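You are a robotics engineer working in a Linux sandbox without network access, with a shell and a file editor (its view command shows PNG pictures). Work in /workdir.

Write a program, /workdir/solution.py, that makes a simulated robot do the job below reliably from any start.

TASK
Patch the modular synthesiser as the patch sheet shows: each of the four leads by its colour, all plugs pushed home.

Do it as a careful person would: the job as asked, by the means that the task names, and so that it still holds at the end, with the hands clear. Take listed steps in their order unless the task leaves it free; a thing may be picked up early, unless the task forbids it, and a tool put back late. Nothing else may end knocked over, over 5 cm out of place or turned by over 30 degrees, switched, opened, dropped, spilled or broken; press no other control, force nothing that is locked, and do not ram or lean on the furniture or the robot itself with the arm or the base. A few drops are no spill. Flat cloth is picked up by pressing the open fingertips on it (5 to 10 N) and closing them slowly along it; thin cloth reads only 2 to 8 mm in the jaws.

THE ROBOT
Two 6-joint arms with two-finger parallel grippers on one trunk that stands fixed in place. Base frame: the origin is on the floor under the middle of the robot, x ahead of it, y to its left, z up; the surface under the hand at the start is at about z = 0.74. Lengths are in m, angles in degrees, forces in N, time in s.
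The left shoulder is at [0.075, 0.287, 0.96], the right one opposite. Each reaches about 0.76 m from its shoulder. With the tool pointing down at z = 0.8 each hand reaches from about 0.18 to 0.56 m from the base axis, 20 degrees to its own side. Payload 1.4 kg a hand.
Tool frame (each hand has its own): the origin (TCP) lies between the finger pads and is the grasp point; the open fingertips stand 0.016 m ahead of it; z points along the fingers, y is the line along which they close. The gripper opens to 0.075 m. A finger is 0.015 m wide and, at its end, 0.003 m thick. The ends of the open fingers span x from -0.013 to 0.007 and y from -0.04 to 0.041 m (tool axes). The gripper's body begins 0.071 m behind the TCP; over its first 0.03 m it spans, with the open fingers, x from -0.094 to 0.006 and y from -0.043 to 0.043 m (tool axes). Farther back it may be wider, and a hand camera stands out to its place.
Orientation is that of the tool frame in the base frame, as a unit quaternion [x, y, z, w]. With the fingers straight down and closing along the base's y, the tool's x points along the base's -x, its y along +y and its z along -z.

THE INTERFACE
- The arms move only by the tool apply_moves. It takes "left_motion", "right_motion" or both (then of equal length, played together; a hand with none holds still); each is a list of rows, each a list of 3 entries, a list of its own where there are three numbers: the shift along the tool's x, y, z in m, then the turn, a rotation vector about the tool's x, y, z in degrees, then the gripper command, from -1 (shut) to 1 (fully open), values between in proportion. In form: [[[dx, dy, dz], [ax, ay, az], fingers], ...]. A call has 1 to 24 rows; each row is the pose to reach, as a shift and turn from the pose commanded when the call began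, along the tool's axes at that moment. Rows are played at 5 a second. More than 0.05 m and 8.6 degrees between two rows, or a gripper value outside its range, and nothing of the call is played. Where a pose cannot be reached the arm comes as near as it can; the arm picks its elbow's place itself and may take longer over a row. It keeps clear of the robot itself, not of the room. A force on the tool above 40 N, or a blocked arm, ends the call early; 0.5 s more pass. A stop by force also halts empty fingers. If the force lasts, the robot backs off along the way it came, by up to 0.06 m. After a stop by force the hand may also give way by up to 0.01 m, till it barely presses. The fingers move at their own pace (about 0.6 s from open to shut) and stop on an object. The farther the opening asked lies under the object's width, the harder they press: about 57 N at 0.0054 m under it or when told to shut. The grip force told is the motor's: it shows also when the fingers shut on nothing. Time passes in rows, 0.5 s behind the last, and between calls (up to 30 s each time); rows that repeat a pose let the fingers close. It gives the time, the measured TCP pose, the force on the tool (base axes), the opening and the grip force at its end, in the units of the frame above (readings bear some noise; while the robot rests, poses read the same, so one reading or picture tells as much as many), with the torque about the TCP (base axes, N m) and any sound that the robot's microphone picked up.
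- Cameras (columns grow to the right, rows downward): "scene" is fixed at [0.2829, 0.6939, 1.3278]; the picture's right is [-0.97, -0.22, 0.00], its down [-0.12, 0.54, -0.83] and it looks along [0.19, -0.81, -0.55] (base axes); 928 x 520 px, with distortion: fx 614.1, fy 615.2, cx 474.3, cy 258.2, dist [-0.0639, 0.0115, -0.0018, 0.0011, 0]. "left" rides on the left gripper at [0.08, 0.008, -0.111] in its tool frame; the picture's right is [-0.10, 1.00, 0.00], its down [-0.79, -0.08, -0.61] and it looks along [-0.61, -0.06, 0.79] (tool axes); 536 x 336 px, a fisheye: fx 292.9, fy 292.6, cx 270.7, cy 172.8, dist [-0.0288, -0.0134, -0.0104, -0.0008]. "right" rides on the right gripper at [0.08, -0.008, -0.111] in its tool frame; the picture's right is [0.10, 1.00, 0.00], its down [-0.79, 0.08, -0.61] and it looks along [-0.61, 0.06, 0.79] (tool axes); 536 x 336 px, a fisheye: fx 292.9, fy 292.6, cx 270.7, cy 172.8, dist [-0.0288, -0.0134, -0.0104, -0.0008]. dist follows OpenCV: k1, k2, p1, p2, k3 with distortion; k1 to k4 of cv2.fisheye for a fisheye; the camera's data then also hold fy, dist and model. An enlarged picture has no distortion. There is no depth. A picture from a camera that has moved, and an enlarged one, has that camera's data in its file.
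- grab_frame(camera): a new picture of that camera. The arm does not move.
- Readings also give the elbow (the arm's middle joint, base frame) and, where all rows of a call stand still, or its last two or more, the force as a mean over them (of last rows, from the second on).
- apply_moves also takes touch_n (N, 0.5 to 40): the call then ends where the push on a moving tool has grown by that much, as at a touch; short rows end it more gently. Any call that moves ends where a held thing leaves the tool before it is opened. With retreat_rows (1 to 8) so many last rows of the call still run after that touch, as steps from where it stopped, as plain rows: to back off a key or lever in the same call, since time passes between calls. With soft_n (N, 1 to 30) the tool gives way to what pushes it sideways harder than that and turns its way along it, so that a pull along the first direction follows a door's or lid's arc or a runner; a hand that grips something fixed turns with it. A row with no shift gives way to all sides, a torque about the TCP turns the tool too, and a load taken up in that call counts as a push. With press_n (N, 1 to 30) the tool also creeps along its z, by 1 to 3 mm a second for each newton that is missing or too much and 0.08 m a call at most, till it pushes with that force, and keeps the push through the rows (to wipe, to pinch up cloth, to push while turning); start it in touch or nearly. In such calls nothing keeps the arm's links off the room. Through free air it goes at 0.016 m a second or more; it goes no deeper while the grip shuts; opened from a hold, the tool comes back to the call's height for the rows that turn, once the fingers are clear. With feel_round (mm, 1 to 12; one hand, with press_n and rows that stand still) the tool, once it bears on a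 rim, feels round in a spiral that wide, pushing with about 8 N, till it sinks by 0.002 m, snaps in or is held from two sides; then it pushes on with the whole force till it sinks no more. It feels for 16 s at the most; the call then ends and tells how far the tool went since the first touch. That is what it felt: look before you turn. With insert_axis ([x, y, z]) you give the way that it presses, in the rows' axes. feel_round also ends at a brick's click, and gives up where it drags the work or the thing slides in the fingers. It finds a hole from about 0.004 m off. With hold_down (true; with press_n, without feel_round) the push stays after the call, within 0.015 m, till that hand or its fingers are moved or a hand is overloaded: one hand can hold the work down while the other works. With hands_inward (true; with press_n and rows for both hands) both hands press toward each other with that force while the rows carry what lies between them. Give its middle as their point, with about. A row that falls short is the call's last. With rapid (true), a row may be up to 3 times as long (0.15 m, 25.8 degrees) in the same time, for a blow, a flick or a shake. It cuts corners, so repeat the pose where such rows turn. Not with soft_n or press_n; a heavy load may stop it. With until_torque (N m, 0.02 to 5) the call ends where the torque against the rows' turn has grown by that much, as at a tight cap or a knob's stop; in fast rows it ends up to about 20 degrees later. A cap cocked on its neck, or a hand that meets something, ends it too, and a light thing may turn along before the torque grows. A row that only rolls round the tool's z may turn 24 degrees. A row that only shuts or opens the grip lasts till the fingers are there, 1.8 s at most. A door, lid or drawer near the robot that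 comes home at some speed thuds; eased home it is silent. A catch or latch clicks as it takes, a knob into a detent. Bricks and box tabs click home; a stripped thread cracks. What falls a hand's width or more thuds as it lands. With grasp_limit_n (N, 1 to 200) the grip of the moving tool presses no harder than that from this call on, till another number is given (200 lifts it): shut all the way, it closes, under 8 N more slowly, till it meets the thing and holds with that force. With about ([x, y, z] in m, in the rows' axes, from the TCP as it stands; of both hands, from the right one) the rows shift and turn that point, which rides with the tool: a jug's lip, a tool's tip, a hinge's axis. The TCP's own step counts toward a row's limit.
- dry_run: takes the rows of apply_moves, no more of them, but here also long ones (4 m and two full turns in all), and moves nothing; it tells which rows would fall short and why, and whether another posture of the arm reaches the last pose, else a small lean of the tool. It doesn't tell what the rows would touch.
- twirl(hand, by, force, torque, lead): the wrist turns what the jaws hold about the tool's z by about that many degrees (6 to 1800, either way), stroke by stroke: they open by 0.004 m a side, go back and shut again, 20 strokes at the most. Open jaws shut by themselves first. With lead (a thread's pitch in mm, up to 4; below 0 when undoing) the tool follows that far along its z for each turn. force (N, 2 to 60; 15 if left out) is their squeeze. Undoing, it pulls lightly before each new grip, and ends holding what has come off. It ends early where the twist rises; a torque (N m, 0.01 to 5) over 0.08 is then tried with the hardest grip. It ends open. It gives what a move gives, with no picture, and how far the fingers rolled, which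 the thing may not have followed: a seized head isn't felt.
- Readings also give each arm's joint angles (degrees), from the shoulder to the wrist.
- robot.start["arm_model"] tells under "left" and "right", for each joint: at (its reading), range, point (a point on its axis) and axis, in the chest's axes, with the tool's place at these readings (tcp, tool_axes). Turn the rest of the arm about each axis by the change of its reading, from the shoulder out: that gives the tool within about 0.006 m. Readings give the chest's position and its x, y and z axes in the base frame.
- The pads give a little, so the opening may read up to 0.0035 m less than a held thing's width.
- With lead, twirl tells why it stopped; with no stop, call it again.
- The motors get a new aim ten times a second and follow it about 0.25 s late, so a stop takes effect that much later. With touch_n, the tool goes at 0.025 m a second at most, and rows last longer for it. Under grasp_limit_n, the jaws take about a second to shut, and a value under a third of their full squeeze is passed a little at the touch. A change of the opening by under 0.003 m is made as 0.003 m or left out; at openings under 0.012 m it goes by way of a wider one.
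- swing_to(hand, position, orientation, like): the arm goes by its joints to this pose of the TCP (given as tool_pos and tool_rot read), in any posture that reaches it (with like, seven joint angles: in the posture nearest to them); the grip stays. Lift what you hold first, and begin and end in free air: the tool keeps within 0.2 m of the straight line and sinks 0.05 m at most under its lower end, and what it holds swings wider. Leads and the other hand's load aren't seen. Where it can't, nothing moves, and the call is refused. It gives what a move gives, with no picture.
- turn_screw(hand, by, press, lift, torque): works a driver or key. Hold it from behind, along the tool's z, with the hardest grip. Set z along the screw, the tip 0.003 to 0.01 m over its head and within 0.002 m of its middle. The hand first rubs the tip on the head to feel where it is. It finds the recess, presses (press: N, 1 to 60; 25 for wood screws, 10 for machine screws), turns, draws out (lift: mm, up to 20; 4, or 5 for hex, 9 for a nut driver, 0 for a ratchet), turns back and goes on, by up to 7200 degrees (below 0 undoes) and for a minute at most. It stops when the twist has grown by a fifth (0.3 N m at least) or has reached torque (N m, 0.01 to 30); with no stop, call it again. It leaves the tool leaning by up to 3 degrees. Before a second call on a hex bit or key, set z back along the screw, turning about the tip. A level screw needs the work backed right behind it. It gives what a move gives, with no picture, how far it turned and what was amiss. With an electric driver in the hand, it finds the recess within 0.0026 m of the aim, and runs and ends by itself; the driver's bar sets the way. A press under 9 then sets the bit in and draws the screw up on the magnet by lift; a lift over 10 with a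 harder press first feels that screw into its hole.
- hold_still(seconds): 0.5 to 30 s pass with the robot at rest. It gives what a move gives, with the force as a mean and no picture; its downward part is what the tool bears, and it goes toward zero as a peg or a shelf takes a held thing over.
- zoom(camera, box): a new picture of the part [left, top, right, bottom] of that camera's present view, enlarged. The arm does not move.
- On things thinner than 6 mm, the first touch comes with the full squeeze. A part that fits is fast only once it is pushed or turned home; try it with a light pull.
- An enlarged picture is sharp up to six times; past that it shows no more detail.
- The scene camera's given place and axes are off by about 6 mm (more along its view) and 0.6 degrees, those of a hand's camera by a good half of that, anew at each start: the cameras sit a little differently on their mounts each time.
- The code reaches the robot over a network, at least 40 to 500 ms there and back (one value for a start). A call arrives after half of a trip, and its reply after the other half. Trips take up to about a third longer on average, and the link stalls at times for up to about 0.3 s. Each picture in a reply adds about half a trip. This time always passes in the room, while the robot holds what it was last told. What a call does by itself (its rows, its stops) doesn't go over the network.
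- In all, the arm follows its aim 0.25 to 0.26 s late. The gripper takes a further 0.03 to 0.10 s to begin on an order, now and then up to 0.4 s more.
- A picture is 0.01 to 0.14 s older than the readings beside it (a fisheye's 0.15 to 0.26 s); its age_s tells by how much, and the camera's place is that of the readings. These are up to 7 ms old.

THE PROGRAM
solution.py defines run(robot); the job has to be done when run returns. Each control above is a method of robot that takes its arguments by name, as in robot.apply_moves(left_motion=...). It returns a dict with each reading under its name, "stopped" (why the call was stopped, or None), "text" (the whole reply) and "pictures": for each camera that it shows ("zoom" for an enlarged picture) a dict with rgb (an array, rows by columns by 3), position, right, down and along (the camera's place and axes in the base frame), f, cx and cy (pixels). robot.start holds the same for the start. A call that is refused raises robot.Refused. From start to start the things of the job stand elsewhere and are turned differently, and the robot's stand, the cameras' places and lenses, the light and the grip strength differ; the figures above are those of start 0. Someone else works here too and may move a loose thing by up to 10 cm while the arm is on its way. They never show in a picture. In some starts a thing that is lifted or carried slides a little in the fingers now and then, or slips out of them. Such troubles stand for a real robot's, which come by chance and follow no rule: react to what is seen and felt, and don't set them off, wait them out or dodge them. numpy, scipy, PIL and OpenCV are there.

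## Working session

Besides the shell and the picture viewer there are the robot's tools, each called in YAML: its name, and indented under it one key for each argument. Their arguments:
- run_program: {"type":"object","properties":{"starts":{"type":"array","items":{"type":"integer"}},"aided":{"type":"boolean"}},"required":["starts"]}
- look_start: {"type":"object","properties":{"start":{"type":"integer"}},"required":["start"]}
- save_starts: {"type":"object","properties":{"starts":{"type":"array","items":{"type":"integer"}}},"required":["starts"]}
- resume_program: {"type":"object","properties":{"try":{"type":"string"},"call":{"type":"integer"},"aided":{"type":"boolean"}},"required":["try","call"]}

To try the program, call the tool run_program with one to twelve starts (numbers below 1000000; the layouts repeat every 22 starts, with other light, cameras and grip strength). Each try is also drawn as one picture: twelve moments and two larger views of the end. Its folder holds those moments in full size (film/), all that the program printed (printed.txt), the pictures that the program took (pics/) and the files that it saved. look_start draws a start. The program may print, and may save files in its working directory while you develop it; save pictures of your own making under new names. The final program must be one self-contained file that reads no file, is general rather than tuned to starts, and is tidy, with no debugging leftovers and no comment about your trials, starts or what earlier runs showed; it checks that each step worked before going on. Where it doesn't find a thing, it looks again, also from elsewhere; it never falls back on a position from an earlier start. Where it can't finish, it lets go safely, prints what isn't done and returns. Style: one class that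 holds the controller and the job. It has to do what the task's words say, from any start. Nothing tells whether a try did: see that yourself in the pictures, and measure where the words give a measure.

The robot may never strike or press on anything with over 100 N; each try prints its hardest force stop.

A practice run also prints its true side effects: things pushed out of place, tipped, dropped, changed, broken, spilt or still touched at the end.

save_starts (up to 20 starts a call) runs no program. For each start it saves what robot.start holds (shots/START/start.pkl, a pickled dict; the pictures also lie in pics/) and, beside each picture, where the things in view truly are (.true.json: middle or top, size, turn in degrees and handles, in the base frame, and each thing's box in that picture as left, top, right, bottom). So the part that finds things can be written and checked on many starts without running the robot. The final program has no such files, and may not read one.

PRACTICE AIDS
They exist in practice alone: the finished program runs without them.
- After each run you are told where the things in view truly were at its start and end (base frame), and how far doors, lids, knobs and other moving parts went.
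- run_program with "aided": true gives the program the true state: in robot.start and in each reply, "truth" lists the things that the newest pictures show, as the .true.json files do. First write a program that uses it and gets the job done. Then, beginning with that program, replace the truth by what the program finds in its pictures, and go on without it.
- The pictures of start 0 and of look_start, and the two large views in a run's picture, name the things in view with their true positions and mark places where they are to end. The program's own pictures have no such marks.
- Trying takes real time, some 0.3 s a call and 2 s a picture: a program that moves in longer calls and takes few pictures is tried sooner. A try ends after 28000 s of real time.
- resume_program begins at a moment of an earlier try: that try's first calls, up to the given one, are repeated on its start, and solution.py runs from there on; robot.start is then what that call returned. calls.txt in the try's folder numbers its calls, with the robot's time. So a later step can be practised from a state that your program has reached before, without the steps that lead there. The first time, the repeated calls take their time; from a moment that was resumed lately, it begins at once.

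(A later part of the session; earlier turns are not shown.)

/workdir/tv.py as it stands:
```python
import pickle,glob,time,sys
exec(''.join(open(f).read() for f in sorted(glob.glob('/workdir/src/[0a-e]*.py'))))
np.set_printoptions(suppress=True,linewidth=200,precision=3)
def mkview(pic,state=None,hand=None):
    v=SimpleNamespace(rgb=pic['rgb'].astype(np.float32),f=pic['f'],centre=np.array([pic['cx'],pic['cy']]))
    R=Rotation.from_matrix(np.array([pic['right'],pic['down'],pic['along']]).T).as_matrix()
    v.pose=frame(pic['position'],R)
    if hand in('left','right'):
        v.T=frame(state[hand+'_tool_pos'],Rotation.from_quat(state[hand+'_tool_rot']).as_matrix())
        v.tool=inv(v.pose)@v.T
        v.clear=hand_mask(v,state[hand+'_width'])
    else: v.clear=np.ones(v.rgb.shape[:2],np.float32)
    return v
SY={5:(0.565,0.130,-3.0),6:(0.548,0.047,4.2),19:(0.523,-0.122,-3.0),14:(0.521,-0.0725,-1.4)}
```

```bash
cd /workdir && sed -n 400,720p src/e_job.py; cat devlog.py; cat ed.py
```

```text
        def lifted(height, y):
            x = -0.087 if snag else min(placed(inv(self.panel), start[:3, 3])[0], -0.12)
            return self.panel @ tool_pose([x, y, height], -SIDES[hand] * 10, max(25, 10 + 140 * height))

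        def comes_up(*goals):
            self.play({hand: [self.as_command(hand, lifted(*goal)) for goal in goals]}, pace=0.007 if snag else 0.012)
            return self.pose(hand)[2, 3] > lifted(*goals[-1])[2, 3] - 0.014

        start = self.pose(hand)
        foot = np.clip(snag or placed(inv(self.panel), start[:3, 3])[1], -0.1, 0.1)
        self.park(OTHER[hand], lifted(0, foot)[1, 3], lifted(0, -0.5 * foot)[1, 3], -SIDES[hand] * 0.08)
        self.move({hand: [raised(start, 0.04)]})
        comes_up((0.03, foot), (0.15, foot), (0.33, 0.1 * foot))
        if not any(comes_up((0.35, part * foot)) for part in (0, 0, -0.5, 1, -0.5, 0)):
            comes_up((0.2, foot))
            self.move({hand: [shifted(lifted(0, foot), [-0.06, 0, 0])]}, 0.015)
            raise RuntimeError("the lead does not come out from under the synthesiser")

    def lay_out(self, hand):
        """Lower a hanging lead along a curve, so that it lies on top of the others with both plugs toward the robot."""
        self.move({hand: [self.station(hand, x, y, TABLE_Z + height, yaw, pitch) for x, y, height, yaw, pitch in (
            (0.3, -0.06, 0.38, -15, 40), (0.3, -0.06, 0.31, -15, 25), (0.37, -0.05, 0.22, -10, 20), (0.4, 0.02, 0.13, 0, 15),
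            (0.36, 0.09, 0.07, 10, 5), (0.3, 0.11, 0.035, 10, 0))]}, 0.015)
        del self.held[hand]
        self.leave_plug(hand)

    def choose_plug(self, hand, colour, attempt):
        """Look for the loose plug on this hand's side. Gives it, the hand that is to fetch it, and the clutter map."""
        plugs, views = self.survey(colour)
        clutter = clutter_map(views, colour)
        *others, plug = sorted(plugs, key=lambda other: SIDES[hand] * other[1, 3])
        for other in others:
            clutter[map_cells(plug_area(other))] = 1
        far = -SIDES[hand] * plug[1, 3] > (0.05 if attempt % 2 else 0.17)
        carrier = OTHER[hand] if far and not self.held else hand
        self.park(OTHER[carrier], plug[1, 3])
        return plug, carrier, clutter

    def untangle(self, hand, colour, snag):
        """Lift a lead out from under the synthesiser or other leads, and lay it down afresh."""
        for attempt in range(4):
            plug, carrier, _ = self.choose_plug(hand, colour, attempt)
            if self.pick(carrier, colour, plug, self.carrying_grasp):
                self.pull_up(carrier, snag)
                self.lay_out(carrier)
                return
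        raise RuntimeError(f"no hand got hold of a {colour} plug")

    def take_plug(self, hand, colour):
        """Get the lead's end on this hand's side into the hand, held for plugging."""
        at_once = True
        for attempt in range(6):
            plug, carrier, clutter = self.choose_plug(hand, colour, attempt)
            if at_once and carrier == hand and clutter_about(clutter, plug) < 3 and self.plugging_grasp(hand, plug) is not None:
                if self.pick(hand, colour, plug, self.plugging_grasp):
                    return
                at_once = False
            elif self.pick(carrier, colour, plug, self.carrying_grasp):
                at_once = True
                forwards = self.held[carrier][0, 0] < 0
                plug = self.set_down(carrier, self.resting_pose(carrier, hand, clutter))
                if carrier != hand or not forwards:
                    self.leave_plug(carrier)
                elif self.regrip(hand, colour, plug):
                    return
            elif self.held:
                self.draw_aside(OTHER[hand], plug)
        raise RuntimeError(f"the {hand} hand got no hold of a {colour} plug")

    def draw_aside(self, hand, loose):
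        """Take a held plug farther out to its side, which makes room at the lead's loose end and drags that along."""
        y = max(SIDES[hand] * self.pose(hand)[1, 3] + 0.04, SIDES[hand] * loose[1, 3] + 0.19)
        self.carry_low(hand, self.waiting(hand, min(y, 0.36)))

    def carry_low(self, hand, goal):
        here = self.pose(hand)
        self.move({hand: [raised(here, goal[2, 3] + 0.02 - here[2, 3]), raised(goal, 0.02), goal]}, 0.025)

    def waiting(self, hand, y):
        """A pose that holds the plug about level, just over the table, so that its cable does not lift the other plug."""
        level = -np.degrees(np.arctan2(-self.held[hand][2, 0], -self.held[hand][0, 0]))
        for easing, x in grid([0, 5, 10, 20, 30], [0.28, 0.26, 0.3]):
            pose = self.station(hand, x, y, TABLE_Z + 0.03, 10, level + easing)
            if self.reaches(hand, pose):
                break
        return pose

    def take_lead(self, colour, attempt):
        """Get one end of a lead into each hand. The hand farther from it goes first and draws it toward the middle."""
        entries = entries_of(self.find_panel(), colour)
        snag = entries[0] if entries else None
        by_foot = entries and (len(entries) != 2 or abs(entries[1]) > 0.122)
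        plugs, views = self.survey(colour)
        first = "right" if (snag or sum(plug[1, 3] for plug in plugs)) > 0 else "left"
        if by_foot or attempt % 3 == 2 or any(touches_others(view, colour, self.panel) for view in views):
            self.untangle(first, colour, snag)
        first = OTHER[first] if attempt % 2 else first
        self.take_plug(first, colour)
        self.carry_low(first, self.waiting(first, 0.11))
        self.take_plug(OTHER[first], colour)

    # ------------------------------------------------------------ plugging in

    def upright(self, hand, place, height):
        """The tool pose that stands the held plug over a place on the panel, with its tip at this height."""
        way = placed(self.panel, place) - self.arms[hand].points[0]
        yaw = np.degrees(np.arctan2(way[1], way[0])) - heading_of(self.panel)
        yaw = -SIDES[hand] * np.clip(-SIDES[hand] * yaw, 0, 25)
        plug = self.panel @ flat_frame(place + [0, 0, height + PIN_LENGTH], yaw) @ frame(0, turn([0, -np.pi / 2, 0]))
        return plug @ inv(self.held[hand])

    def tip(self, hand):
        """Where the held plug's tip is in the panel's frame."""
        return placed(inv(self.panel) @ self.pose(hand) @ self.held[hand], [-PIN_LENGTH, 0, 0])

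    def sight_panel(self, hand, box):
        """Take the panel's pose from a fresh view of this hand. Gives the view; None if it doesn't show the panel."""
        view = self.look(hand, box)
        pose = self.track_panel(view)
        if pose is None:
            return None
        self.panel = view.pose @ pose
        return view

    def follow_panel(self, hand):
        """Sight the panel from close over it, where the view is too flat for more than a small correction."""
        view = self.look(hand, PANEL_BOX)
        pose, _, count = fit_panel(view, inv(view.pose) @ self.panel, True, (8, 5, 3, 2), (0.002, 0.008))
        if count >= 40:
            self.panel = view.pose @ pose

    def gauge(self, colour):
        """Hold the hands side by side, so that each one's camera measures how the other's plug leans between the fingers."""
        middle = placed(self.panel, np.mean(list(self.patch[colour].values()), 0))[1]
        for x, apart, yaw in ((0.39, 0.07, 25), (0.37, 0.08, 28)):
            self.move({hand: [tool_pose([x, middle + side * apart, 0.88], -side * yaw, 50)] for hand, side in SIDES.items()}, 0.025)
            if all([self.measure_lean(hand, colour) for hand in self.held]):
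                return
        raise RuntimeError(f"a {colour} plug does not sit right in the fingers")

    def measure_lean(self, hand, colour):
        watcher = OTHER[hand]
        focus, *middle = self.lens[watcher]
        x, y, z = placed(self.mount[watcher] @ inv(self.pose(watcher)), middle_of(self.pose(hand) @ self.held[hand]))
        centre = middle + focus * np.arctan2(np.hypot(x, y), z) * unit(np.array([x, y]))
        view = self.look(watcher, np.rint(np.r_[centre - 45, centre + 45]).astype(int).tolist())
        held = fit_held_plug(view, colour, inv(view.pose) @ self.pose(hand), self.held[hand])
        if held is not None:
            self.held[hand] = held
        return held is not None

    def lift_lead(self, colour):
        """Raise both plugs from the table and bring them before their jacks."""
        middle = np.mean([self.pose(hand)[1, 3] for hand in SIDES] + [placed(self.panel, jack)[1] for jack in self.patch[colour].values()])
        self.move({hand: [raised(self.pose(hand), 0.83 - self.pose(hand)[2, 3]), tool_pose([0.35, middle + side * 0.08, 0.87], 0, 10)]
                   for hand, side in SIDES.items()}, 0.025)

    def approach(self, hand, jack):
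        """Bring a plug before its jack and sight the panel from there. The other hand keeps beside it, or out of the way."""
        other = OTHER[hand]
        self.park(other, placed(self.panel, jack)[1])
        beside = {other: [self.upright(other, np.array([-0.09, jack[1] + SIDES[other] * 0.14, 0]), 0.035)]} if other in self.held else {}
        for back, height in ((0.04, 0.03), (0.07, 0.06), (0.04, 0.04), (0.1, 0.09), (0.04, 0.05)):
            self.move({hand: [self.upright(hand, jack - [back, 0, 0], height)], **beside}, 0.025)
            if (self.sight_panel(hand, PANEL_BOX) or self.sight_panel(hand, WIDE_BOX)) and back < 0.05:
                return
        raise RuntimeError("the panel is not where it was")

    def aim(self, hand, colour, jack):
        """Bring the held plug's tip just short of a jack and just over the panel. Gives the way that the hand faces there."""
        self.move({hand: [self.upright(hand, jack, 0.014)]}, 0.015)
        self.inspect(hand, colour)
        self.follow_panel(hand)
        ahead = unit((inv(self.panel) @ self.pose(hand))[:3, 2] * [1, 1, 0])
        for _ in range(5):
            self.adjust(hand, self.upright(hand, jack - 0.004 * ahead, 0.003))
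            self.follow_panel(hand)
            miss = self.tip(hand) - jack
            if abs(np.cross(miss, ahead)[2]) < 0.0008 and -0.006 < miss @ ahead < -0.002:
                break
        return ahead

    def find_hole(self, hand, colour, jack, shift):
        """Get the tip into a jack's mouth. The camera tells depth poorly, so the tip lands short and slides ahead."""
        ahead = self.aim(hand, colour, jack + shift)
        start = self.tip(hand) * [1, 1, 0]
        for stretch in np.arange(0, 0.016, 0.001).reshape(-1, 4):
            self.bear(hand, [self.upright(hand, start + way * ahead, 0) for way in stretch], 2.5)
            self.follow_panel(hand)
            if self.tip(hand)[2] < -0.0012:
                return True
        return False

    def leaning(self, hand, mouth, depth, pitch, roll=0):
        """The tool pose that holds the plug so deep in a jack, leant about the jack's mouth by these angles."""
        pose = self.upright(hand, mouth, -depth)
        lean = np.radians(pitch) * pose[:3, 1] + np.radians(roll) * np.cross(pose[:3, 1], self.panel[:3, 2])
        return nudged(pose, np.r_[0, 0, 0, lean], placed(self.panel, mouth))

    def ease_in(self, hand):
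        """Sink the pin from the jack's mouth to its catch. Gives the lean at which it went; None if it sticks."""
        for pitch, force in ((0, 4), (0, 7), (3, 7), (-3, 7), (6, 7), (-6, 7)):
            self.bear(hand, [self.leaning(hand, self.tip(hand) * [1, 1, 0], 0.006, pitch)] * 2, force)
            self.follow_panel(hand)
            if self.tip(hand)[2] < -0.0045:
                return pitch
        return None

    def seat(self, hand, colour, jack):
        """Steer the held plug into a jack and push it home. If it wedges, draw it out, measure it again and begin anew."""
        self.snapped = False
        for back in (0, 0.003, 0, 0.006, 0, 0.003):
            self.approach(hand, jack)
            pitch = self.ease_in(hand) if self.find_hole(hand, colour, jack, [-back, 0, 0]) else None
            if self.snapped or pitch is not None and self.push_home(hand, pitch):
                return
            self.move({hand: [raised(self.pose(hand), 0.025)]}, 0.006)
            self.move({hand: [self.upright(hand, np.array([-0.08, jack[1], 0]), 0.03)]}, 0.025)
            self.gauge(colour)
        raise RuntimeError(f"a {colour} plug does not go into its jack")

    def pressing(self, hand, pose, force):
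        """The command that presses the plug down with a force, or with as much of it as the soft arm can give."""
        arm = self.arms[hand]
        way = np.r_[0.2 * unit(pose[:2, 2]), -1]
        for part in np.arange(force, 0, -1.0):
            command = self.as_command(hand, pose, part * way)
            if norm(solve(arm, command) - self.angles(hand)) < GREATEST_TWIST and norm(command[:3, 3] - pose[:3, 3]) < GREATEST_LAG:
                return command
        return self.as_command(hand, pose)

    def push_home(self, hand, pitch):
        """Push the entered plug harder and harder till it snaps in, rocking it so that it cannot wedge. Then ease off."""
        mouth = self.tip(hand) * [1, 1, 0]
        stages = [(12, 0, 0), (16, 0, 0)]
        stages += [(force, lean, roll) for force, swing, roll in ((19, 4, 0), (22, 7, 0), (26, 7, 1.5), (29, 7, -1.5))
                   for lean in swing * np.array([0, 0.5, 1, 0.5, 0, -0.5, -1, -0.5])]
        for force, lean, roll in stages:
            pose = self.leaning(hand, mouth, 0.011, pitch + lean, roll)
            self.play({hand: [self.pressing(hand, pose, force)]}, pace=0.02)
            _p("   stage", force, lean, roll)
            if self.snapped or self.reading["stopped"]:
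                break
        if self.snapped and not self.reading["stopped"]:
            self.play({hand: [self.pressing(hand, self.leaning(hand, mouth, 0.014, pitch + lean + extra, roll), force + 2)
                              for extra in (0, 2, 2, 0, 0, -2, -2, 0)]})
        if not self.reading["stopped"]:
            self.play({hand: [self.pressing(hand, pose, part) for part in np.linspace(force, 0, 5)[1:]]})
        self.play({hand: [self.read_pose(hand)]})
        return self.snapped

    def let_go(self, hand):
        """Open the fingers a little and draw them back off a plug that stands in the panel."""
        del self.held[hand]
        self.grip(hand, 0.018)
        self.move({hand: [self.pose(hand) @ frame([0, 0, -0.05])]}, 0.015)
        self.opening[hand] = 0.05
        self.move({hand: [shifted(self.pose(hand), [-0.01, 0, 0.04])]})

    def gap_under(self, hand, colour, jack):
        """How far the plug in a jack stands off the panel; None if none is seen there."""
        view = self.sight_panel(hand, PANEL_BOX) or self.sight_panel(hand, WIDE_BOX)
        if view is None:
            return None
        guess = inv(view.pose) @ self.panel @ frame(jack + [0, 0, 0.002], turn([0, -np.pi / 2, 0]))
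        pose, share = fit_plug(view, tint_of(view.rgb, colour), guess, [0.005, 0.0005, 0.0003, 1e-4, 0.01, 0.03])
        return (inv(self.panel) @ view.pose @ pose)[2, 3] if share > 0.5 else None

    def plug_in(self, colour):
        """Plug in the held ends of a lead, the one for the back row first."""
        jacks = self.patch[colour]
        self.lift_lead(colour)
        self.gauge(colour)
        for hand in sorted(self.held, key=lambda hand: -jacks[hand][0]):
            self.seat(hand, colour, jacks[hand])
            self.seated[colour, hand] = jacks[hand]
            self.let_go(hand)
            self.gap_under(hand, colour, jacks[hand])
            self.move({hand: [shifted(self.pose(hand), [-0.04, SIDES[hand] * 0.04, 0.01])]})
        self.panel = levelled(self.panel)

    def lay_down(self):
        """Put whatever the hands hold back on the table, and raise them."""
        self.command = {hand: self.read_pose(hand) for hand in SIDES}
        self.move({hand: [raised(self.pose(hand), max(0.88 - self.pose(hand)[2, 3], 0))] for hand in SIDES}, 0.015)
        for hand in self.free_hands():
            self.park(hand)
        if self.held:
            goals = {hand: self.waiting(hand, 0.1) for hand in self.held}
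            self.move({hand: [raised(goal, 0.08), raised(goal, -0.015)] for hand, goal in goals.items()}, 0.02)
            self.held.clear()
            for hand in goals:
                self.leave_plug(hand)

    def patch_lead(self, colour):
        for attempt in range(3):
            try:
                self.take_lead(colour, attempt)
                self.plug_in(colour)
                return
            except (RuntimeError, self.robot.Refused) as trouble:
                print(f"The {colour} lead: {trouble}.")
                if any(colour == done for done, _ in self.seated):
                    raise
                self.lay_down()
        raise RuntimeError("gave up")

    def run(self):
        self.calibrate_cameras()
        self.calibrate_arms()
        self.read_patch()
        for colour in COLOURS:
            self.patch_lead(colour)


def run(robot):
    Patcher(robot).run()


# ================================================================ development logging (not in the final file)
import time as _time, pickle as _pickle, functools as _ft, traceback as _tb
np.set_printoptions(suppress=True, linewidth=220, precision=1)
_LOG = open("trace.txt", "w"); _VIEWS = []; _S = SimpleNamespace(n=0, depth=0, truth={}, t0=_time.time())
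def _p(*a):
    print("%3d" % _S.n, " " * _S.depth, *a, file=_LOG, flush=True)
def _fmt(v):
    if isinstance(v, np.ndarray) and v.shape == (4, 4): return "<%s h%.0f>" % (v[:3, 3] * 1e3, heading_of(v))
    if isinstance(v, np.ndarray): return str(v * 1e3) if v.size < 7 else "arr"
    if isinstance(v, (list, tuple)): return "[" + ",".join(_fmt(k) for k in v[:4]) + "]"
    if isinstance(v, float): return "%.4f" % v
    if isinstance(v, (str, bool, int, np.bool_)) or v is None: return str(v)
    return getattr(v, "__name__", "_")
class _Robot:
    def __init__(s, r): s.r = r; s.start = r.start; s.Refused = r.Refused
    def __getattr__(s, name):
        def call(**kw):
            if hasattr(_S, "job"): _STATES[_S.n] = _pickle.dumps({k: v for k, v in vars(_S.job).items() if k not in ("robot", "reading")})
            _S.n += 1; t = _time.time(); m = getattr(s.r, name)(**kw)
            if m.get("truth") is not None: _S.truth = m["truth"]
            if name == "dry_run" and "short" in m["text"]: _p("dry", m["text"][:200])
            if name == "apply_moves":
                hs = [h for h in SIDES if h + "_motion" in kw]
                extra = [l for l in m["text"].split("\n") if not l.startswith(("time", "left_", "right_", "chest", "left joints", "right joints"))]
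                _p("mv", "t%.0f r%.1f" % (m["time"], _time.time() - t), len(kw[hs[0] + "_motion"]), *["%s %s %s F%s w%.1f g%.0f" % (h[0], np.array(m[h + "_tool_pos"]) * 1e3,
                   tool_angles(frame(0, Rotation.from_quat(m[h + "_tool_rot"]).as_matrix())), np.array(m[h + "_force"]), m[h + "_width"] * 1e3, m[h + "_finger_force"]) for h in hs], m["stopped"] or "", extra or "")
            return m
        return call
def _wrap(name, after=None):
    f = getattr(Patcher, name)
    @_ft.wraps(f)
    def g(self, *a, **k):
        if after is None: _p(">", name, *map(_fmt, a))
        _S.depth += 1
        try: r = f(self, *a, **k)
        except Exception as e:
            _S.depth -= 1; _p("!", name, repr(e)); raise
        _S.depth -= 1
        if after: after(self, r, *a)
        elif r is not None: _p("<", name, _fmt(r))
        return r
    setattr(Patcher, name, g)
def _true_plug(colour, near):
    c = [t for t in _S.truth if t["name"] == colour + " patch plug"]
    return min(c, key=lambda t: norm(t["centre"] - near)) if c else None
def _look(self, v, hand, box):
    _VIEWS.append(dict(n=_S.n, hand=hand, f=v.f, centre=v.centre, pose=v.pose, tool=v.tool, width=self.reading[hand + "_width"], held=self.held.get(hand), panel=self.panel, truth=_S.truth, colour=getattr(_S, "colour", None)))
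def _held(self, hand):
    H = self.held[hand]
    return "tip in tool %s axis %.1f %.1f" % (placed(H, [-PIN_LENGTH, 0, 0]) * 1e3, np.degrees(np.arctan2(-H[2, 0], -H[0, 0])), np.degrees(np.arcsin(H[1, 0])))
def _inspect(self, r, hand, colour, *a):
    _S.colour = colour; _p("inspect", r, _held(self, hand))
def _sight(self, r, hand, *a):
    out = ""
    if hand in self.held:
        out = "pitch %.1f " % np.degrees(np.arcsin((inv(self.panel) @ self.pose(hand) @ self.held[hand])[0, 0])) + "tip %s" % (self.tip(hand) * 1e3)
        cen = placed(self.pose(hand) @ self.held[hand], [0.01, 0, 0]); t = _true_plug(getattr(_S, "colour", ""), cen)
        if t: out += " true plug %s tilt %s" % (np.array(t["centre"]) * 1e3, t["tilt"])
    _p("sight", r is not None, _fmt(self.panel), out)
def _near(self, r, hand, colour, *a):
    t = r is not None and _true_plug(colour, middle_of(r))
    _p("plug_near", _fmt(r), "err %s %.0f tilt %.1f true %.0f" % ((placed(r, [0.01, 0, 0]) - t["centre"]) * 1e3, (heading_of(r) - t["yaw"] + 90) % 360 - 180, np.degrees(np.arcsin(r[2, 0])), 90 - t["tilt"]) if t else "")
def _explain(self, r, s):
    _p("explain", r, len(s), {h: np.degrees(e) for h, e in self.joint_error.items()}, {h: (self.mount[h][:3, 3] - self.told_mount[h][:3, 3]) * 1e3 for h in SIDES}, _fmt(self.panel))
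_LAG = []
def _lag(self, r, commands, *a):
    for h in commands:
        _LAG.append(dict(n=_S.n, hand=h, cmd=solve(self.arms[h], self.command[h]), read=solve(self.arms[h], self.read_pose(h)), angles=self.angles(h), force=self.reading[h + "_force"],
                         stopped=self.reading["stopped"], path=[solve(self.arms[h], c) for c in commands[h]], held=h in self.held, tip=self.tip(h) if h in self.held else None))
    for h in commands:
        if h in self.held and -0.025 < self.tip(h)[2] < -0.002 and self.tip(h)[0] > -0.065:
            t = _true_plug(getattr(_S, "colour", ""), self.pose(h)[:3, 3]); _p("   tip", self.tip(h) * 1e3, t and (np.array(t["centre"]) * 1e3, t["tilt"]))
_wrap("play", _lag)
def _lean(self, r, hand, colour):
    t = _true_plug(colour, self.pose(hand)[:3, 3]); _S.colour = colour
    _p("lean", r, _held(self, hand), "tilt %.1f" % np.degrees(np.arccos((self.pose(hand) @ self.held[hand])[2, 0])), t and t["tilt"])
_wrap("measure_lean", _lean)
_wrap("look", _look); _wrap("inspect", _inspect); _wrap("sight_panel", _sight); _wrap("follow_panel", _sight); _wrap("plug_near", _near); _wrap("explain", _explain)
for _n in [n for n in vars(Patcher) if not n.startswith("_") and n not in ("measure_lean choose_plug look inspect follow_panel sight_panel plug_near explain read_pose angles correction pose as_command reaches play move adjust grip station park first_grasp free_hands track_panel plugging_grasp carrying_grasp upright tip run touch_down way_beside free_spots rows allows waiting bear pressing leaning".split())]: _wrap(_n)
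_STATES = {}
_init = Patcher.__init__
def _init2(self, robot):
    _S.job = self; _init(self, robot)
Patcher.__init__ = _init2
def restore(robot, name, n):
    """the job as it stood after call n of a run"""
    job = Patcher.__new__(Patcher); vars(job).update(_pickle.loads(_pickle.load(open("/workdir/runs/%s/states.pkl" % name, "rb"))[n]))
    job.robot = robot; _S.n = n; _S.job = job; job.reading = robot.hold_still(seconds=0.5); return job
_run = run
def run(robot):
    try: globals().get("experiment", _run)(_Robot(robot))
    except Exception as e: _p(_tb.format_exc()[-600:] if not isinstance(e, RuntimeError) else ""); print("FAILED", repr(e))
    finally:
        _pickle.dump(_VIEWS, open("views.pkl", "wb")); _pickle.dump(_LAG, open("lag.pkl", "wb")); _pickle.dump(_STATES, open("states.pkl", "wb")); print("calls", _S.n, "real %.0f" % (_time.time() - _S.t0))
import glob
def sub(old,new,count=1):
    hits=[f for f in glob.glob('/workdir/src/*.py')+['/workdir/devlog.py'] if old in open(f).read()]
    assert len(hits)==1,(hits,old)
    s=open(hits[0]).read(); assert s.count(old)==count,(s.count(old),old)
    open(hits[0],'w').write(s.replace(old,new))
def method(name,new):
    """replace a whole function or method"""
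    import re
    for f in glob.glob('/workdir/src/*.py'):
        s=open(f).read()
        m=re.search(r'^( *)def %s\(.*?(?=^\1def |^\1# ---|^def |^class |^# ---|\Z)'%name,s,re.S|re.M)
        if m:
            gap=m.group(0)[len(m.group(0).rstrip('\n')):]
            open(f,'w').write(s[:m.start()]+(new.strip('\n')+gap if new.strip() else '')+s[m.end():]); return
    assert 0,name
```

```bash
cd /workdir && cat bench3.py sm.py tc.py rv.py t23.py; ls runs | tail -30; nproc; df -h /workdir | tail -1
```

```text
exec(open('rv.py').read().split("if __name__")[0])
import re
def pcases(pre):
    out=[]
    for d in sorted(glob.glob('runs/'+pre+'*')):
        run=d.split('/')[1]; V=views(run); L=open(d+'/trace.txt').read().split('\n'); new=False; good=None
        for l in L:
            w=l.split()
            if '> seat' in l: new=True; c=w[4]
            if new and len(w)>2 and w[1]=='sight' and int(w[0]) in V: new=False; out.append((run,V[int(w[0])],c))
    return out
def err(v,c,P):
    S=[t for t in v.truth if t['name']=='modular synthesiser']
    if not S: return None
    TP=flat_frame([*S[0]['centre'][:2],PANEL_Z],S[0]['yaw']+90)
    cen=placed(v.pose@v.tool@v.held,[0.010,0,0]); t=min([t for t in v.truth if t['name']==c+' patch plug'],key=lambda t:norm(t['centre']-cen))
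    return (placed(inv(P)@v.tool@v.held,[0.010,0,0])-placed(inv(TP),t['centre']))*1e3
def old(v,g):
    p,r,c=fit_panel(v,g,True,(12,8,5,3,2))
    return p if r>=3 else match_panel(v,scattered(g,[0.004,0.02,0.03],1500,np.random.default_rng(0)),True)
def new(v,g):
    fits=[fit_panel(v,g@frame(s),True,(12,8,5,3,2)) for s in grid([0],[0,-0.005,0.005],[0,-0.004,0.004,-0.008,0.008])]
    p,r,c=max(fits,key=lambda f:f[2]); v.rc=(r,c); return p
if __name__=='__main__':
    E=[]
    for run,v,c in pcases('024'):
        load(v); g=inv(v.pose)@levelled(v.panel)
        if err(v,c,g) is None: continue
        o=old(v,g); n=new(v,g); e=[err(v,c,p) if p is not None else np.full(3,99.) for p in (g,o,n)]; E.append(e)
        if max(norm(e[1]),norm(e[2]))>3.5 or v.rc[1]<150: print(run[-3:],v.n,v.hand[0],c[0],*[x.round(0) for x in e],v.rc)
        del v.rgb
    E=np.array(E); print(len(E),np.median(E,0).round(1),np.median(np.abs(E),0).round(1),np.abs(E).max(0).round(0))
# summary per run: sm.py RUNPREFIX
import sys,re,glob
for d in sorted(glob.glob(f'/workdir/runs/{sys.argv[1]}*')):
    L=open(d+'/trace.txt').read().split('\n'); print(d.split('/')[-1]); cur=''
    stage='';tilt='';holes=0;F=''
    for l in L:
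        w=l.split()
        if len(w)<2: continue
        if '> take_lead' in l:
            if cur: print(cur)
            cur=' %s@%s '%(w[3][0].upper(),w[0])
        elif '> pick' in l: cur+=w[3][0]+('P' if 'plugging' in l else 'C')
        elif '< pick' in l or '< regrip' in l: cur+=' ' if 'True' in l else '! '
        elif '> untangle' in l: cur+='U%s '%('s' if 'None' not in l else '')
        elif w[1]=='lean' and w[2]=='False': cur+=' LEAN!@%s '%w[0]
        elif '> regrip' in l: cur+='g'
        elif '> seat' in l: holes=0; n=0; cur+='| %s@%s'%(w[3][0],w[0]); tilt=''
        elif '> find_hole' in l: holes+=1
        elif 'sight' in l and 'true plug' in l and holes==1 and '< find_hole' not in cur[-1:] and not tilt: tilt=l.split('tilt')[1].strip()
        elif '> push_home' in l: cur+=' t%s h%d e%s'%(tilt,holes,w[4]); n=0
        elif ' stage ' in l: n+=1; stage='%s/%s'%(w[2],w[3])
        elif '< push_home' in l: cur+=' n%d %s %s'%(n,stage,'ok' if 'True' in l else 'NO')
        elif '> let_go' in l: cur+=' .'
        elif '< gap_under' in l: cur+=' g%.1f '%(float(w[3])*1e3) if w[3]!='None' else ' gNone '
        elif w[1]=='!': cur+=' [%s %s] '%(w[0],' '.join(w[2:])[:70]) if ' '.join(w[3:])[:40] not in cur[-90:] else ''
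        elif w[1]=='mv' and ('blocked' in l or 'force on' in l.lower() or 'exceed' in l): cur+=' STOP@%s '%w[0]
        if 'thud' in l: cur+=' THUD@%s '%w[0]
    print(cur)
# compact trace: tc.py RUN pattern|number [lines]
import sys,re,glob
d=sorted(glob.glob(f'/workdir/runs/{sys.argv[1]}*'))[-1]; L=open(d+'/trace.txt').read().split('\n')
a=sys.argv[2]; i=next(i for i,l in enumerate(L) if (l.split()[:1] and l.split()[0].isdigit() and int(l.split()[0])>=int(a) if a.isdigit() else re.search(a,l)))
out=[]
for l in L[i:]:
    l=re.sub(r' +',' ',l).replace('[ ','[').replace(' ]',']').replace('hand out of reach, approached as far as the arm can','OOR').strip()
    l=re.sub(r"'stops so far: [^']*',? ?",'',l).replace('[]','').replace('. ',' ').replace('.]',']')
    l=re.sub(r'mv t\d+ r[\d.]+ ','',l); l=re.sub(r'sight True <[^>]*>','S',l).replace('true plug ','T').replace('array','').replace(' tip in tool','')
    l=l.replace('the arm would meet the other arm','ARM').replace('hand would fall short','short')
    if ' dry ' in l: l=l[:70]
    if re.match(r'\d+ tip ',l) and out: out[-1]=re.sub(r' [lr] \[[^\]]*\]','',out[-1],count=1)+' '+l.split(' ',1)[1].replace(',',''); continue
    out.append(l[:220])
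print('\n'.join(out[:int(sys.argv[3]) if len(sys.argv)>3 else 999]))
# load the views of a run, in order, with their images
exec(open('/workdir/tv.py').read())
import json
def run_dir(run): return sorted(glob.glob(f'/workdir/runs/{run}*'))[-1]
def views(run):
    d=run_dir(run); V=pickle.load(open(d+'/views.pkl','rb'))
    fs=sorted(glob.glob(d+'/pics/*_zoom.png'),key=lambda f:int(f.split('/')[-1].split('_')[0]))
    fs=fs[len(fs)-len(V):]
    out={}
    for m,f in zip(V,fs):
        m['file']=f; out[m['n']]=SimpleNamespace(**m)
    return out
def load(v):
    v.rgb=cv2.imread(v.file)[...,::-1].astype(np.float32); v.clear=hand_mask(v,v.width); return v
def show(ims,cols=3,w=520):
    ims=[cv2.resize(np.ascontiguousarray(np.clip(i,0,255).astype(np.uint8)),(w,w*i.shape[0]//i.shape[1]),interpolation=cv2.INTER_AREA) for i in ims]
    while len(ims)%cols: ims.append(ims[0]*0)
    cv2.imwrite('/workdir/view/m.png',np.vstack([np.hstack(ims[i:i+cols]) for i in range(0,len(ims),cols)])[...,::-1])
def label(im,t):
    im=np.ascontiguousarray(np.clip(im,0,255).astype(np.uint8)); cv2.putText(im,str(t),(4,22),0,0.7,(255,0,255),2); return im
def dots(im,px,c=(0,255,255),r=1):
    for x in np.atleast_2d(px): cv2.circle(im,tuple(np.rint(np.clip(x,-9999,9999)).astype(int)),r,c,-1)
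if __name__=='__main__' and sys.argv[0].endswith('rv.py'):
    V=views(sys.argv[1]); ns=[]
    for a in sys.argv[4:]:
        lo,hi=map(int,a.split('-')) if '-' in a else (int(a),int(a)); ns+=[n for n in V if lo<=n<=hi]
    show([label(load(V[n]).rgb,f'{n} {V[n].hand}') for n in ns],int(sys.argv[2]),int(sys.argv[3])); print(ns)
exec(open('rv.py').read().split("if __name__")[0])
V=views(sys.argv[1])
for n,v in V.items():
    if int(sys.argv[2])<=n<=int(sys.argv[3]): print(n,v.hand,[(np.array(t['centre'])*1e3,t['tilt'],t['yaw']+90,t['foot_top_z']) for t in v.truth if t['name']==(sys.argv[4] if len(sys.argv)>4 else 'red')+' patch plug'])
018_start9
019_start101
019_start102
019_start104
019_start105
019_start106
019_start107
019_start108
019_start109
020_start101
021_start101
022_start101
022_start102
022_start105
022_start106
022_start108
022_start109
022_start111
022_start117
023_start101
024_start101
024_start102
024_start106
024_start107
024_start108
024_start111
024_start112
024_start114
024_start117
024_start118
2
/dev/vda        252G  4.1G   78G   5% /
```

```bash
cd /workdir && python tc.py 024_start111 20 130 | cut -c1-190; ls runs/024_start111 runs/024_start111/film
```

```text
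20 > patch_lead red
20 > take_lead red 0
20 > find_panel
21 7 l [385.3 121.7 1000.2] [-10.2 23.7 -0.2] F[-1.5 0.4 -0.7] w75.1 g0 r [386.3 -122.8 996.3] [4.8 23.6 1.3] F[-3 -1.8 -2.5] w75.1 g0
23 < find_panel [[_,<[-145.4 -93.9 396.8] h49>],[_,<[31.9 -106.9 368.8] h108>]]
23 > survey red
24 6 l [325.6 120 1001.8] [0 -1.3 0] F[-0.6 -0.2 -0.6] w75.1 g0 r [327.7 -121.8 1001.3] [-5.1 -1.2 -1.1] F[-1.3 -0.2 -0.7] w75.1 g0
26 < survey [[<[366.5 13.6 745.2] h12>,<[357.1 56.4 745.1] h12>],[_,_]]
26 > untangle right red 0.0950
26 > survey red
27 2 l [325.6 120 1001.8] [0 -1.3 0.1] F[-0.5 -0.1 0.4] w75.1 g0 r [327.7 -121.4 1001.3] [-4.9 -1.2 -1] F[-0.8 0.4 -0.8] w75.1 g0
29 < survey [[<[366.4 14.1 745.2] h12>,<[357 56.8 745.2] h12>],[_,_]]
30 6 l [304 282.7 972.5] [0.4 -4.4 -0.7] F[1.4 0.2 0] w75.1 g0
30 > pick right red <[366.4 14.1 745.2] h12> carrying_grasp
32 10 r [378.1 11.7 797.5] [7 -1.1 -0.5] F[0 -0.6 0.5] w59.8 g0
33 plug_near <[365 12.9 747.5] h13> err [0.8 3.2 2.7] 1 tilt 1.1 true 0
35 4 r [375.4 15.3 775.3] [7.6 -1 -0.7] F[-0.3 -0.1 -0.8] w34.0 g0
36 plug_near <[364.4 12.9 748.8] h13> err [0.2 3.2 3.7] 1 tilt -0.5 true 0
38 2 r [374.3 12.4 768.7] [8 -1.3 -0.5] F[-0.8 0.4 0.6] w22.1 g0
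39 3 r [374.6 12.1 759.2] [7.9 -1.6 -0.8] F[2.7 1.6 1.2] w22.1 g0
39 > shut_on right red <[364.4 12.9 748.8] h13>
40 4 r [374.6 12.4 758.9] [7.9 -1.7 -0.7] F[-0.4 -0.8 1.7] w9.2 g57
41 inspect True [25.5 -0.2 10.8] axis -0.1 0.5
41 < shut_on True
41 < pick True
41 > pull_up right 0.0950
42 3 l [304.9 346.8 972.5] [0.1 -3.9 -1] F[1.1 0 1.5] w75.1 g0
43 3 r [376.2 13.2 792.1] [7.9 -1.3 -0.6] F[-0.4 -0.4 -1.4] w9.2 g58
44 24 r [417.5 13.4 877] [12.6 20.8 -0.7] F[-1.6 -0.4 -10.7] w8.8 g57
45 24 r [416.4 -28 1007.9] [14.1 34.9 2.3] F[2 4.4 -9.7] w8.8 g57
46 10 r [445.8 -55.9 1116.5] [9.1 53.7 5.7] F[-0.4 0.8 0.4] w8.8 g57
47 5 r [447.2 -66.6 1140.4] [8.4 56.8 6.4] F[0.9 0.8 0.3] w8.8 g58
47 > lay_out right
48 24 r [343.1 51.6 993.3] [6.4 21.1 1.1] F[-0.4 -0.1 0.2] w8.8 g57
49 24 r [305.4 -113.3 778.7] [-15.2 0.6 -1.1] F[0.8 -0.9 2.1] w8.8 g56
50 2 r [299.4 -109.1 775.5] [-15.3 -0.9 -0.3] F[0.9 -1 2.2] w8.5 g57
50 > leave_plug right
51 2 r [293.3 -110 772.9] [-15.3 -1.5 -0.7] F[-0.8 0.3 0.1] w21.4 g0
52 3 r [286.9 -108.9 816.6] [-15.2 -3 -0.9] F[0.2 -0.1 -1.4] w21.4 g0
53 2 r [291.8 -108.8 822.6] [-15.4 -2.1 -0.4] F[0.8 0.6 -0.9] w21.4 g0
53 > take_plug right red
53 > survey red
54 8 l [327.5 120.8 1001.8] [0.1 -1.1 -0.3] F[-0.5 0.7 0.1] w75.1 g0 r [327.6 -120.1 1002.8] [-5.6 -1.4 -0.3] F[-0.6 0.6 -0.1] w21.4 g0
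56 < survey [[<[348.3 19.5 745.1] h-119>,<[293.5 -96.8 745.3] h-18>],[_,_]]
57 5 l [306.4 239.5 970.1] [0.3 -4.2 -0.4] F[0.7 -0.6 -0.4] w75.1 g0
57 > pick right red <[293.5 -96.8 745.3] h-18> carrying_grasp
59 8 r [303.7 -102.6 798.2] [-23 -0.9 -0.5] F[-1 -0.2 0.3] w59.5 g0
60 plug_near <[293.3 -99.4 747.4] h-15> err [2 2 1.8] 2 tilt 2.2 true 5
62 5 r [302.9 -103.4 774.9] [-20.8 -1.1 -1] F[-0.7 0.8 0.6] w33.7 g0
63 plug_near <[292.7 -99.8 747.8] h-15> err [1.3 1.6 2.1] 2 tilt 1.5 true 5
65 2 r [304.1 -104.2 770.6] [-20.3 -0.9 -0.9] F[-0.2 0.1 0.7] w21.4 g0
66 4 r [302.8 -104.4 756.4] [-20.3 -0.9 -1.1] F[-1 -0.7 1.5] w21.4 g0
66 > shut_on right red <[292.7 -99.8 747.8] h-15>
67 4 r [302.9 -103.9 756.8] [-20.3 -0.9 -1.1] F[-0.3 -1 2.3] w9.2 g57
68 inspect True [26.7 -0.2 11.2] axis 1.4 0.3
68 < shut_on True
68 < pick True
68 > resting_pose right right arr
68 < resting_pose <[274 -63.7 757.4] h165>
68 > set_down right <[274 -63.7 757.4] h165>
69 2 l [306.1 239.5 970] [0.3 -4.2 -0.4] F[0.6 -0.1 0.3] w75.1 g0
70 6 r [273.9 -65.6 773.7] [-20.7 -10.2 -1.5] F[-0.6 -0.2 -0.8] w9.2 g57
71 4 r [273.1 -65.3 758.7] [-20.8 -10.3 -1.6] F[-0.7 -1.3 4] w9.2 g57
71 < set_down <[260.4 -59.7 746.4] h-15>
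71 > regrip right red <[260.4 -59.7 746.4] h-15>
73 2 r [273.2 -64.9 758.6] [-20.7 -10.4 -1.7] F[-0.1 -0.8 3.7] w13.3 g0
74 5 r [278.8 -64.5 765.6] [-21.4 -30.8 -3.5] F[-0.6 -0.6 1.2] w13.3 g0
75 3 r [278.6 -65.2 761.2] [-21.4 -30.8 -3.5] F[-0.3 0.1 2.3] w13.3 g0
75 > shut_on right red <[260.4 -59.7 746.4] h-15>
76 4 r [278 -65.4 761.5] [-21.7 -31 -3.5] F[1.1 0.1 3.2] w8.2 g35
77 inspect True [18.2 -0 24.4] axis 30.1 0.3
77 < shut_on True
77 < regrip True
77 > carry_low right <[280 -110 770] h170>
78 6 r [278.6 -107.4 775.2] [-16.6 -30.9 -3.1] F[-0.1 -0.4 1.4] w8.2 g34
78 > take_plug left red
78 > survey red
79 5 l [324.6 121.3 1001.3] [-0 -1.4 -0.5] F[1.6 -1.2 1.7] w75.1 g0
80 < survey [[<[314 3.8 745.1] h-118>],[_]]
80 > pick left red <[314 3.8 745.1] h-118> carrying_grasp
81 dry left short: row 3 (row 3: ARM; short by 0.01 m and 0.0 degrees;
82 dry left short: row 1, 2, 3 (row 1: ARM; short by 0.087 m and 47.0 
84 22 l [307.8 -1.4 799.7] [-118 12.5 -1.1] F[0.5 -1.8 0.1] w59.8 g0
85 plug_near <[315.4 1.8 748.1] h-121> err [3.4 0.2 2] 179 tilt 5.3 true 7
86 dry left short: row 3 (row 3: ARM; short by 0.009 m and 0.0 degrees
87 dry left short: row 2, 3 (row 2: ARM; short by 0.022 m and 0.0 degr
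89 5 l [307.6 -6.7 774.2] [-119.9 12.4 -1.3] F[0.4 1.2 0.7] w34.0 g0
90 plug_near <[315.7 1.4 748.4] h-121> err [3.6 -0.1 2.3] 179 tilt 5.3 true 7
91 dry left short: row 3 (row 3: ARM; short by 0.009 m and 0.0 degrees
92 dry left short: row 2, 3 (row 2: ARM; short by 0.022 m and 0.0 degr
94 2 l [307.5 -6.5 771.6] [-120.8 12.4 -1.4] F[0.6 0 0.6] w22.1 g0
95 4 l [306.5 -6.5 757.8] [-120.4 12.1 -1.3] F[-0.1 0.3 1.4] w22.1 g0
95 > shut_on left red <[315.7 1.4 748.4] h-121>
96 4 l [306.3 -6.3 757.8] [-120.4 12.3 -1.5] F[0.7 -1.2 1.5] w8.8 g57
97 inspect True [26 0.1 7.8] axis -6.5 -0.4
97 < shut_on True
97 < pick True
97 > resting_pose left left arr
97 < resting_pose <[282 83.3 757.8] h-165>
97 > set_down left <[282 83.3 757.8] h-165>
99 24 l [281.5 53.2 780.5] [13.8 -3.9 -6.8] F[-0.9 -5.8 0.4] w8.8 g58 r [292.7 -45.1 772.8] [-15.1 -28.9 3.3] F[1.2 5.4 -0.2] w8.2 g35
100 3 l [281.7 56.1 778.5] [14.9 -3.8 -6] F[-3.2 -9.9 2.8] w8.8 g56 r [293.2 -47.4 771] [-15.6 -29.2 1.6] F[1.2 10.3 -1.5] w8.2 g34
100 ! set_down RuntimeError('the left hand did not get where it was sent')
100 ! take_plug RuntimeError('the left hand did not get where it was sent')
100 ! take_lead RuntimeError('the left hand did not get where it was sent')
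100 > lay_down
101 9 l [279 53.5 871.2] [16 -4.4 -1.7] F[-1.1 -5.8 1.2] w8.8 g57 r [290 -45.4 873.8] [-17.3 -32.1 -3.2] F[1.5 6.8 -1.8] w8.2 g34
102 3 l [284.1 54.3 883.6] [14.4 -2.4 -5.5] F[0.7 -9.2 2.1] w8.8 g57 r [296.1 -46.7 883.7] [-15.3 -28.5 1.1] F[1.2 7.9 -2.5] w8.2 g34
103 10 l [314.9 54 779.3] [7.8 7.6 -13.3] F[-6.3 -17.8 1.7] w8.8 g56 r [318.6 -65.3 767.4] [-14.3 -23.2 8.1] F[5.4 18.8 -1.4] w8.2 g34
104 4 l [309.8 56 769.2] [14.1 4.6 -11.5] F[-8.1 -26.8 2.5] w8.8 g57 r [310.5 -68.6 758.8] [-16.3 -25.3 6.6] F[8.9 27.4 1.5] w8.5 g36
104 ! lay_down RuntimeError('the left hand did not get where it was sent')
104 ! patch_lead RuntimeError('the left hand did not get where it was sent')
104

runs/024_start111:
calls.txt
film
film.png
lag.pkl
pics
printed.txt
solution.py
states.pkl
trace.txt
views.pkl

runs/024_start111/film:
00_0s.png
01_12s.png
02_26s.png
03_43s.png
04_58s.png
05_74s.png
06_85s.png
07_97s.png
08_109s.png
09_130s.png
10_146s.png
11_157s.png
```

```bash
cd /workdir && python rv.py 024_start111 3 420 25 26 55 56 80 97
```

```text
[25, 26, 55, 56, 80, 97]
```

View /workdir/view/m.png

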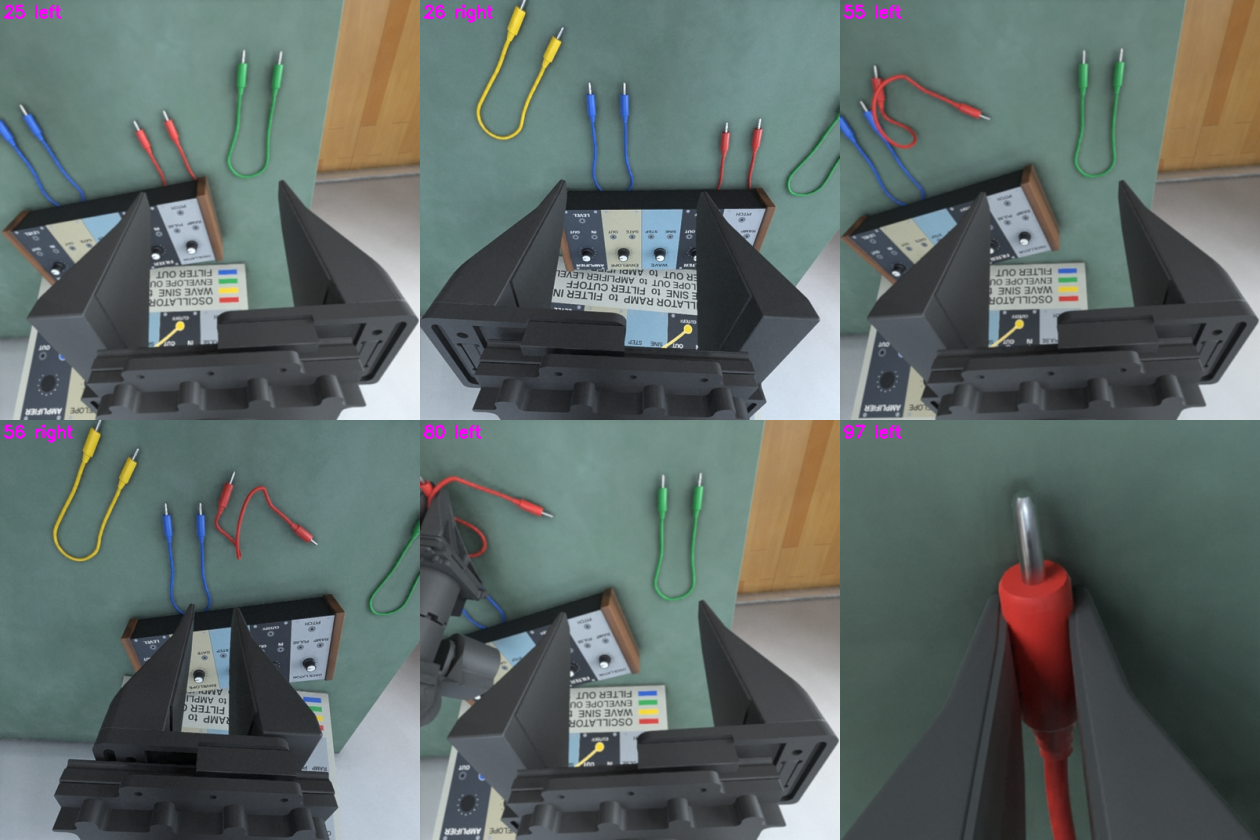

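```bash
cd /workdir && python rv.py 024_start111 4 330 60 63 68 77 && cp view/m.png view/m1.png && python - <<'E'
import cv2,glob,numpy as np
fs=sorted(glob.glob('/workdir/runs/024_start111/film/*.png'))[-3:]
ims=[cv2.imread(f) for f in fs]; print(ims[0].shape)
a=cv2.imread('/workdir/view/m1.png')
row=np.hstack([cv2.resize(i,(440,440*i.shape[0]//i.shape[1]),interpolation=cv2.INTER_AREA) for i in ims])
cv2.imwrite('/workdir/view/m.png',np.vstack([a,row]))
E
grep -h "shut_on" -A1 runs/024*/trace.txt | grep -o "w[0-9.]* g[0-9]*" | sort | uniq -c | sort -k2 | awk '{printf "%s:%s,%s  ", $1,$2,$3}'
```

```text
[60, 63, 68, 77]
(400, 640, 3)
1:w0.0,g40  1:w0.0,g42  1:w0.0,g44  1:w8.2,g35  1:w8.4,g57  1:w8.5,g36  1:w8.5,g55  1:w8.5,g58  1:w8.6,g58  2:w8.7,g55  9:w8.7,g58  2:w8.7,g59  2:w8.7,g60  1:w8.8,g57  3:w8.8,g58  4:w8.9,g51  1:w8.9,g52  10:w8.9,g58  1:w8.9,g60  1:w9.0,g54  1:w9.0,g55  1:w9.0,g56  15:w9.0,g58  2:w9.1,g51  1:w9.1,g52  1:w9.1,g57  17:w9.1,g58  1:w9.1,g59  9:w9.2,g51  5:w9.2,g55  2:w9.2,g57  5:w9.2,g58  2:w9.2,g60  5:w9.3,g58  5:w9.4,g55  2:w9.4,g58  3:w9.6,g51  4:w9.6,g58  1:w9.7,g55  
```

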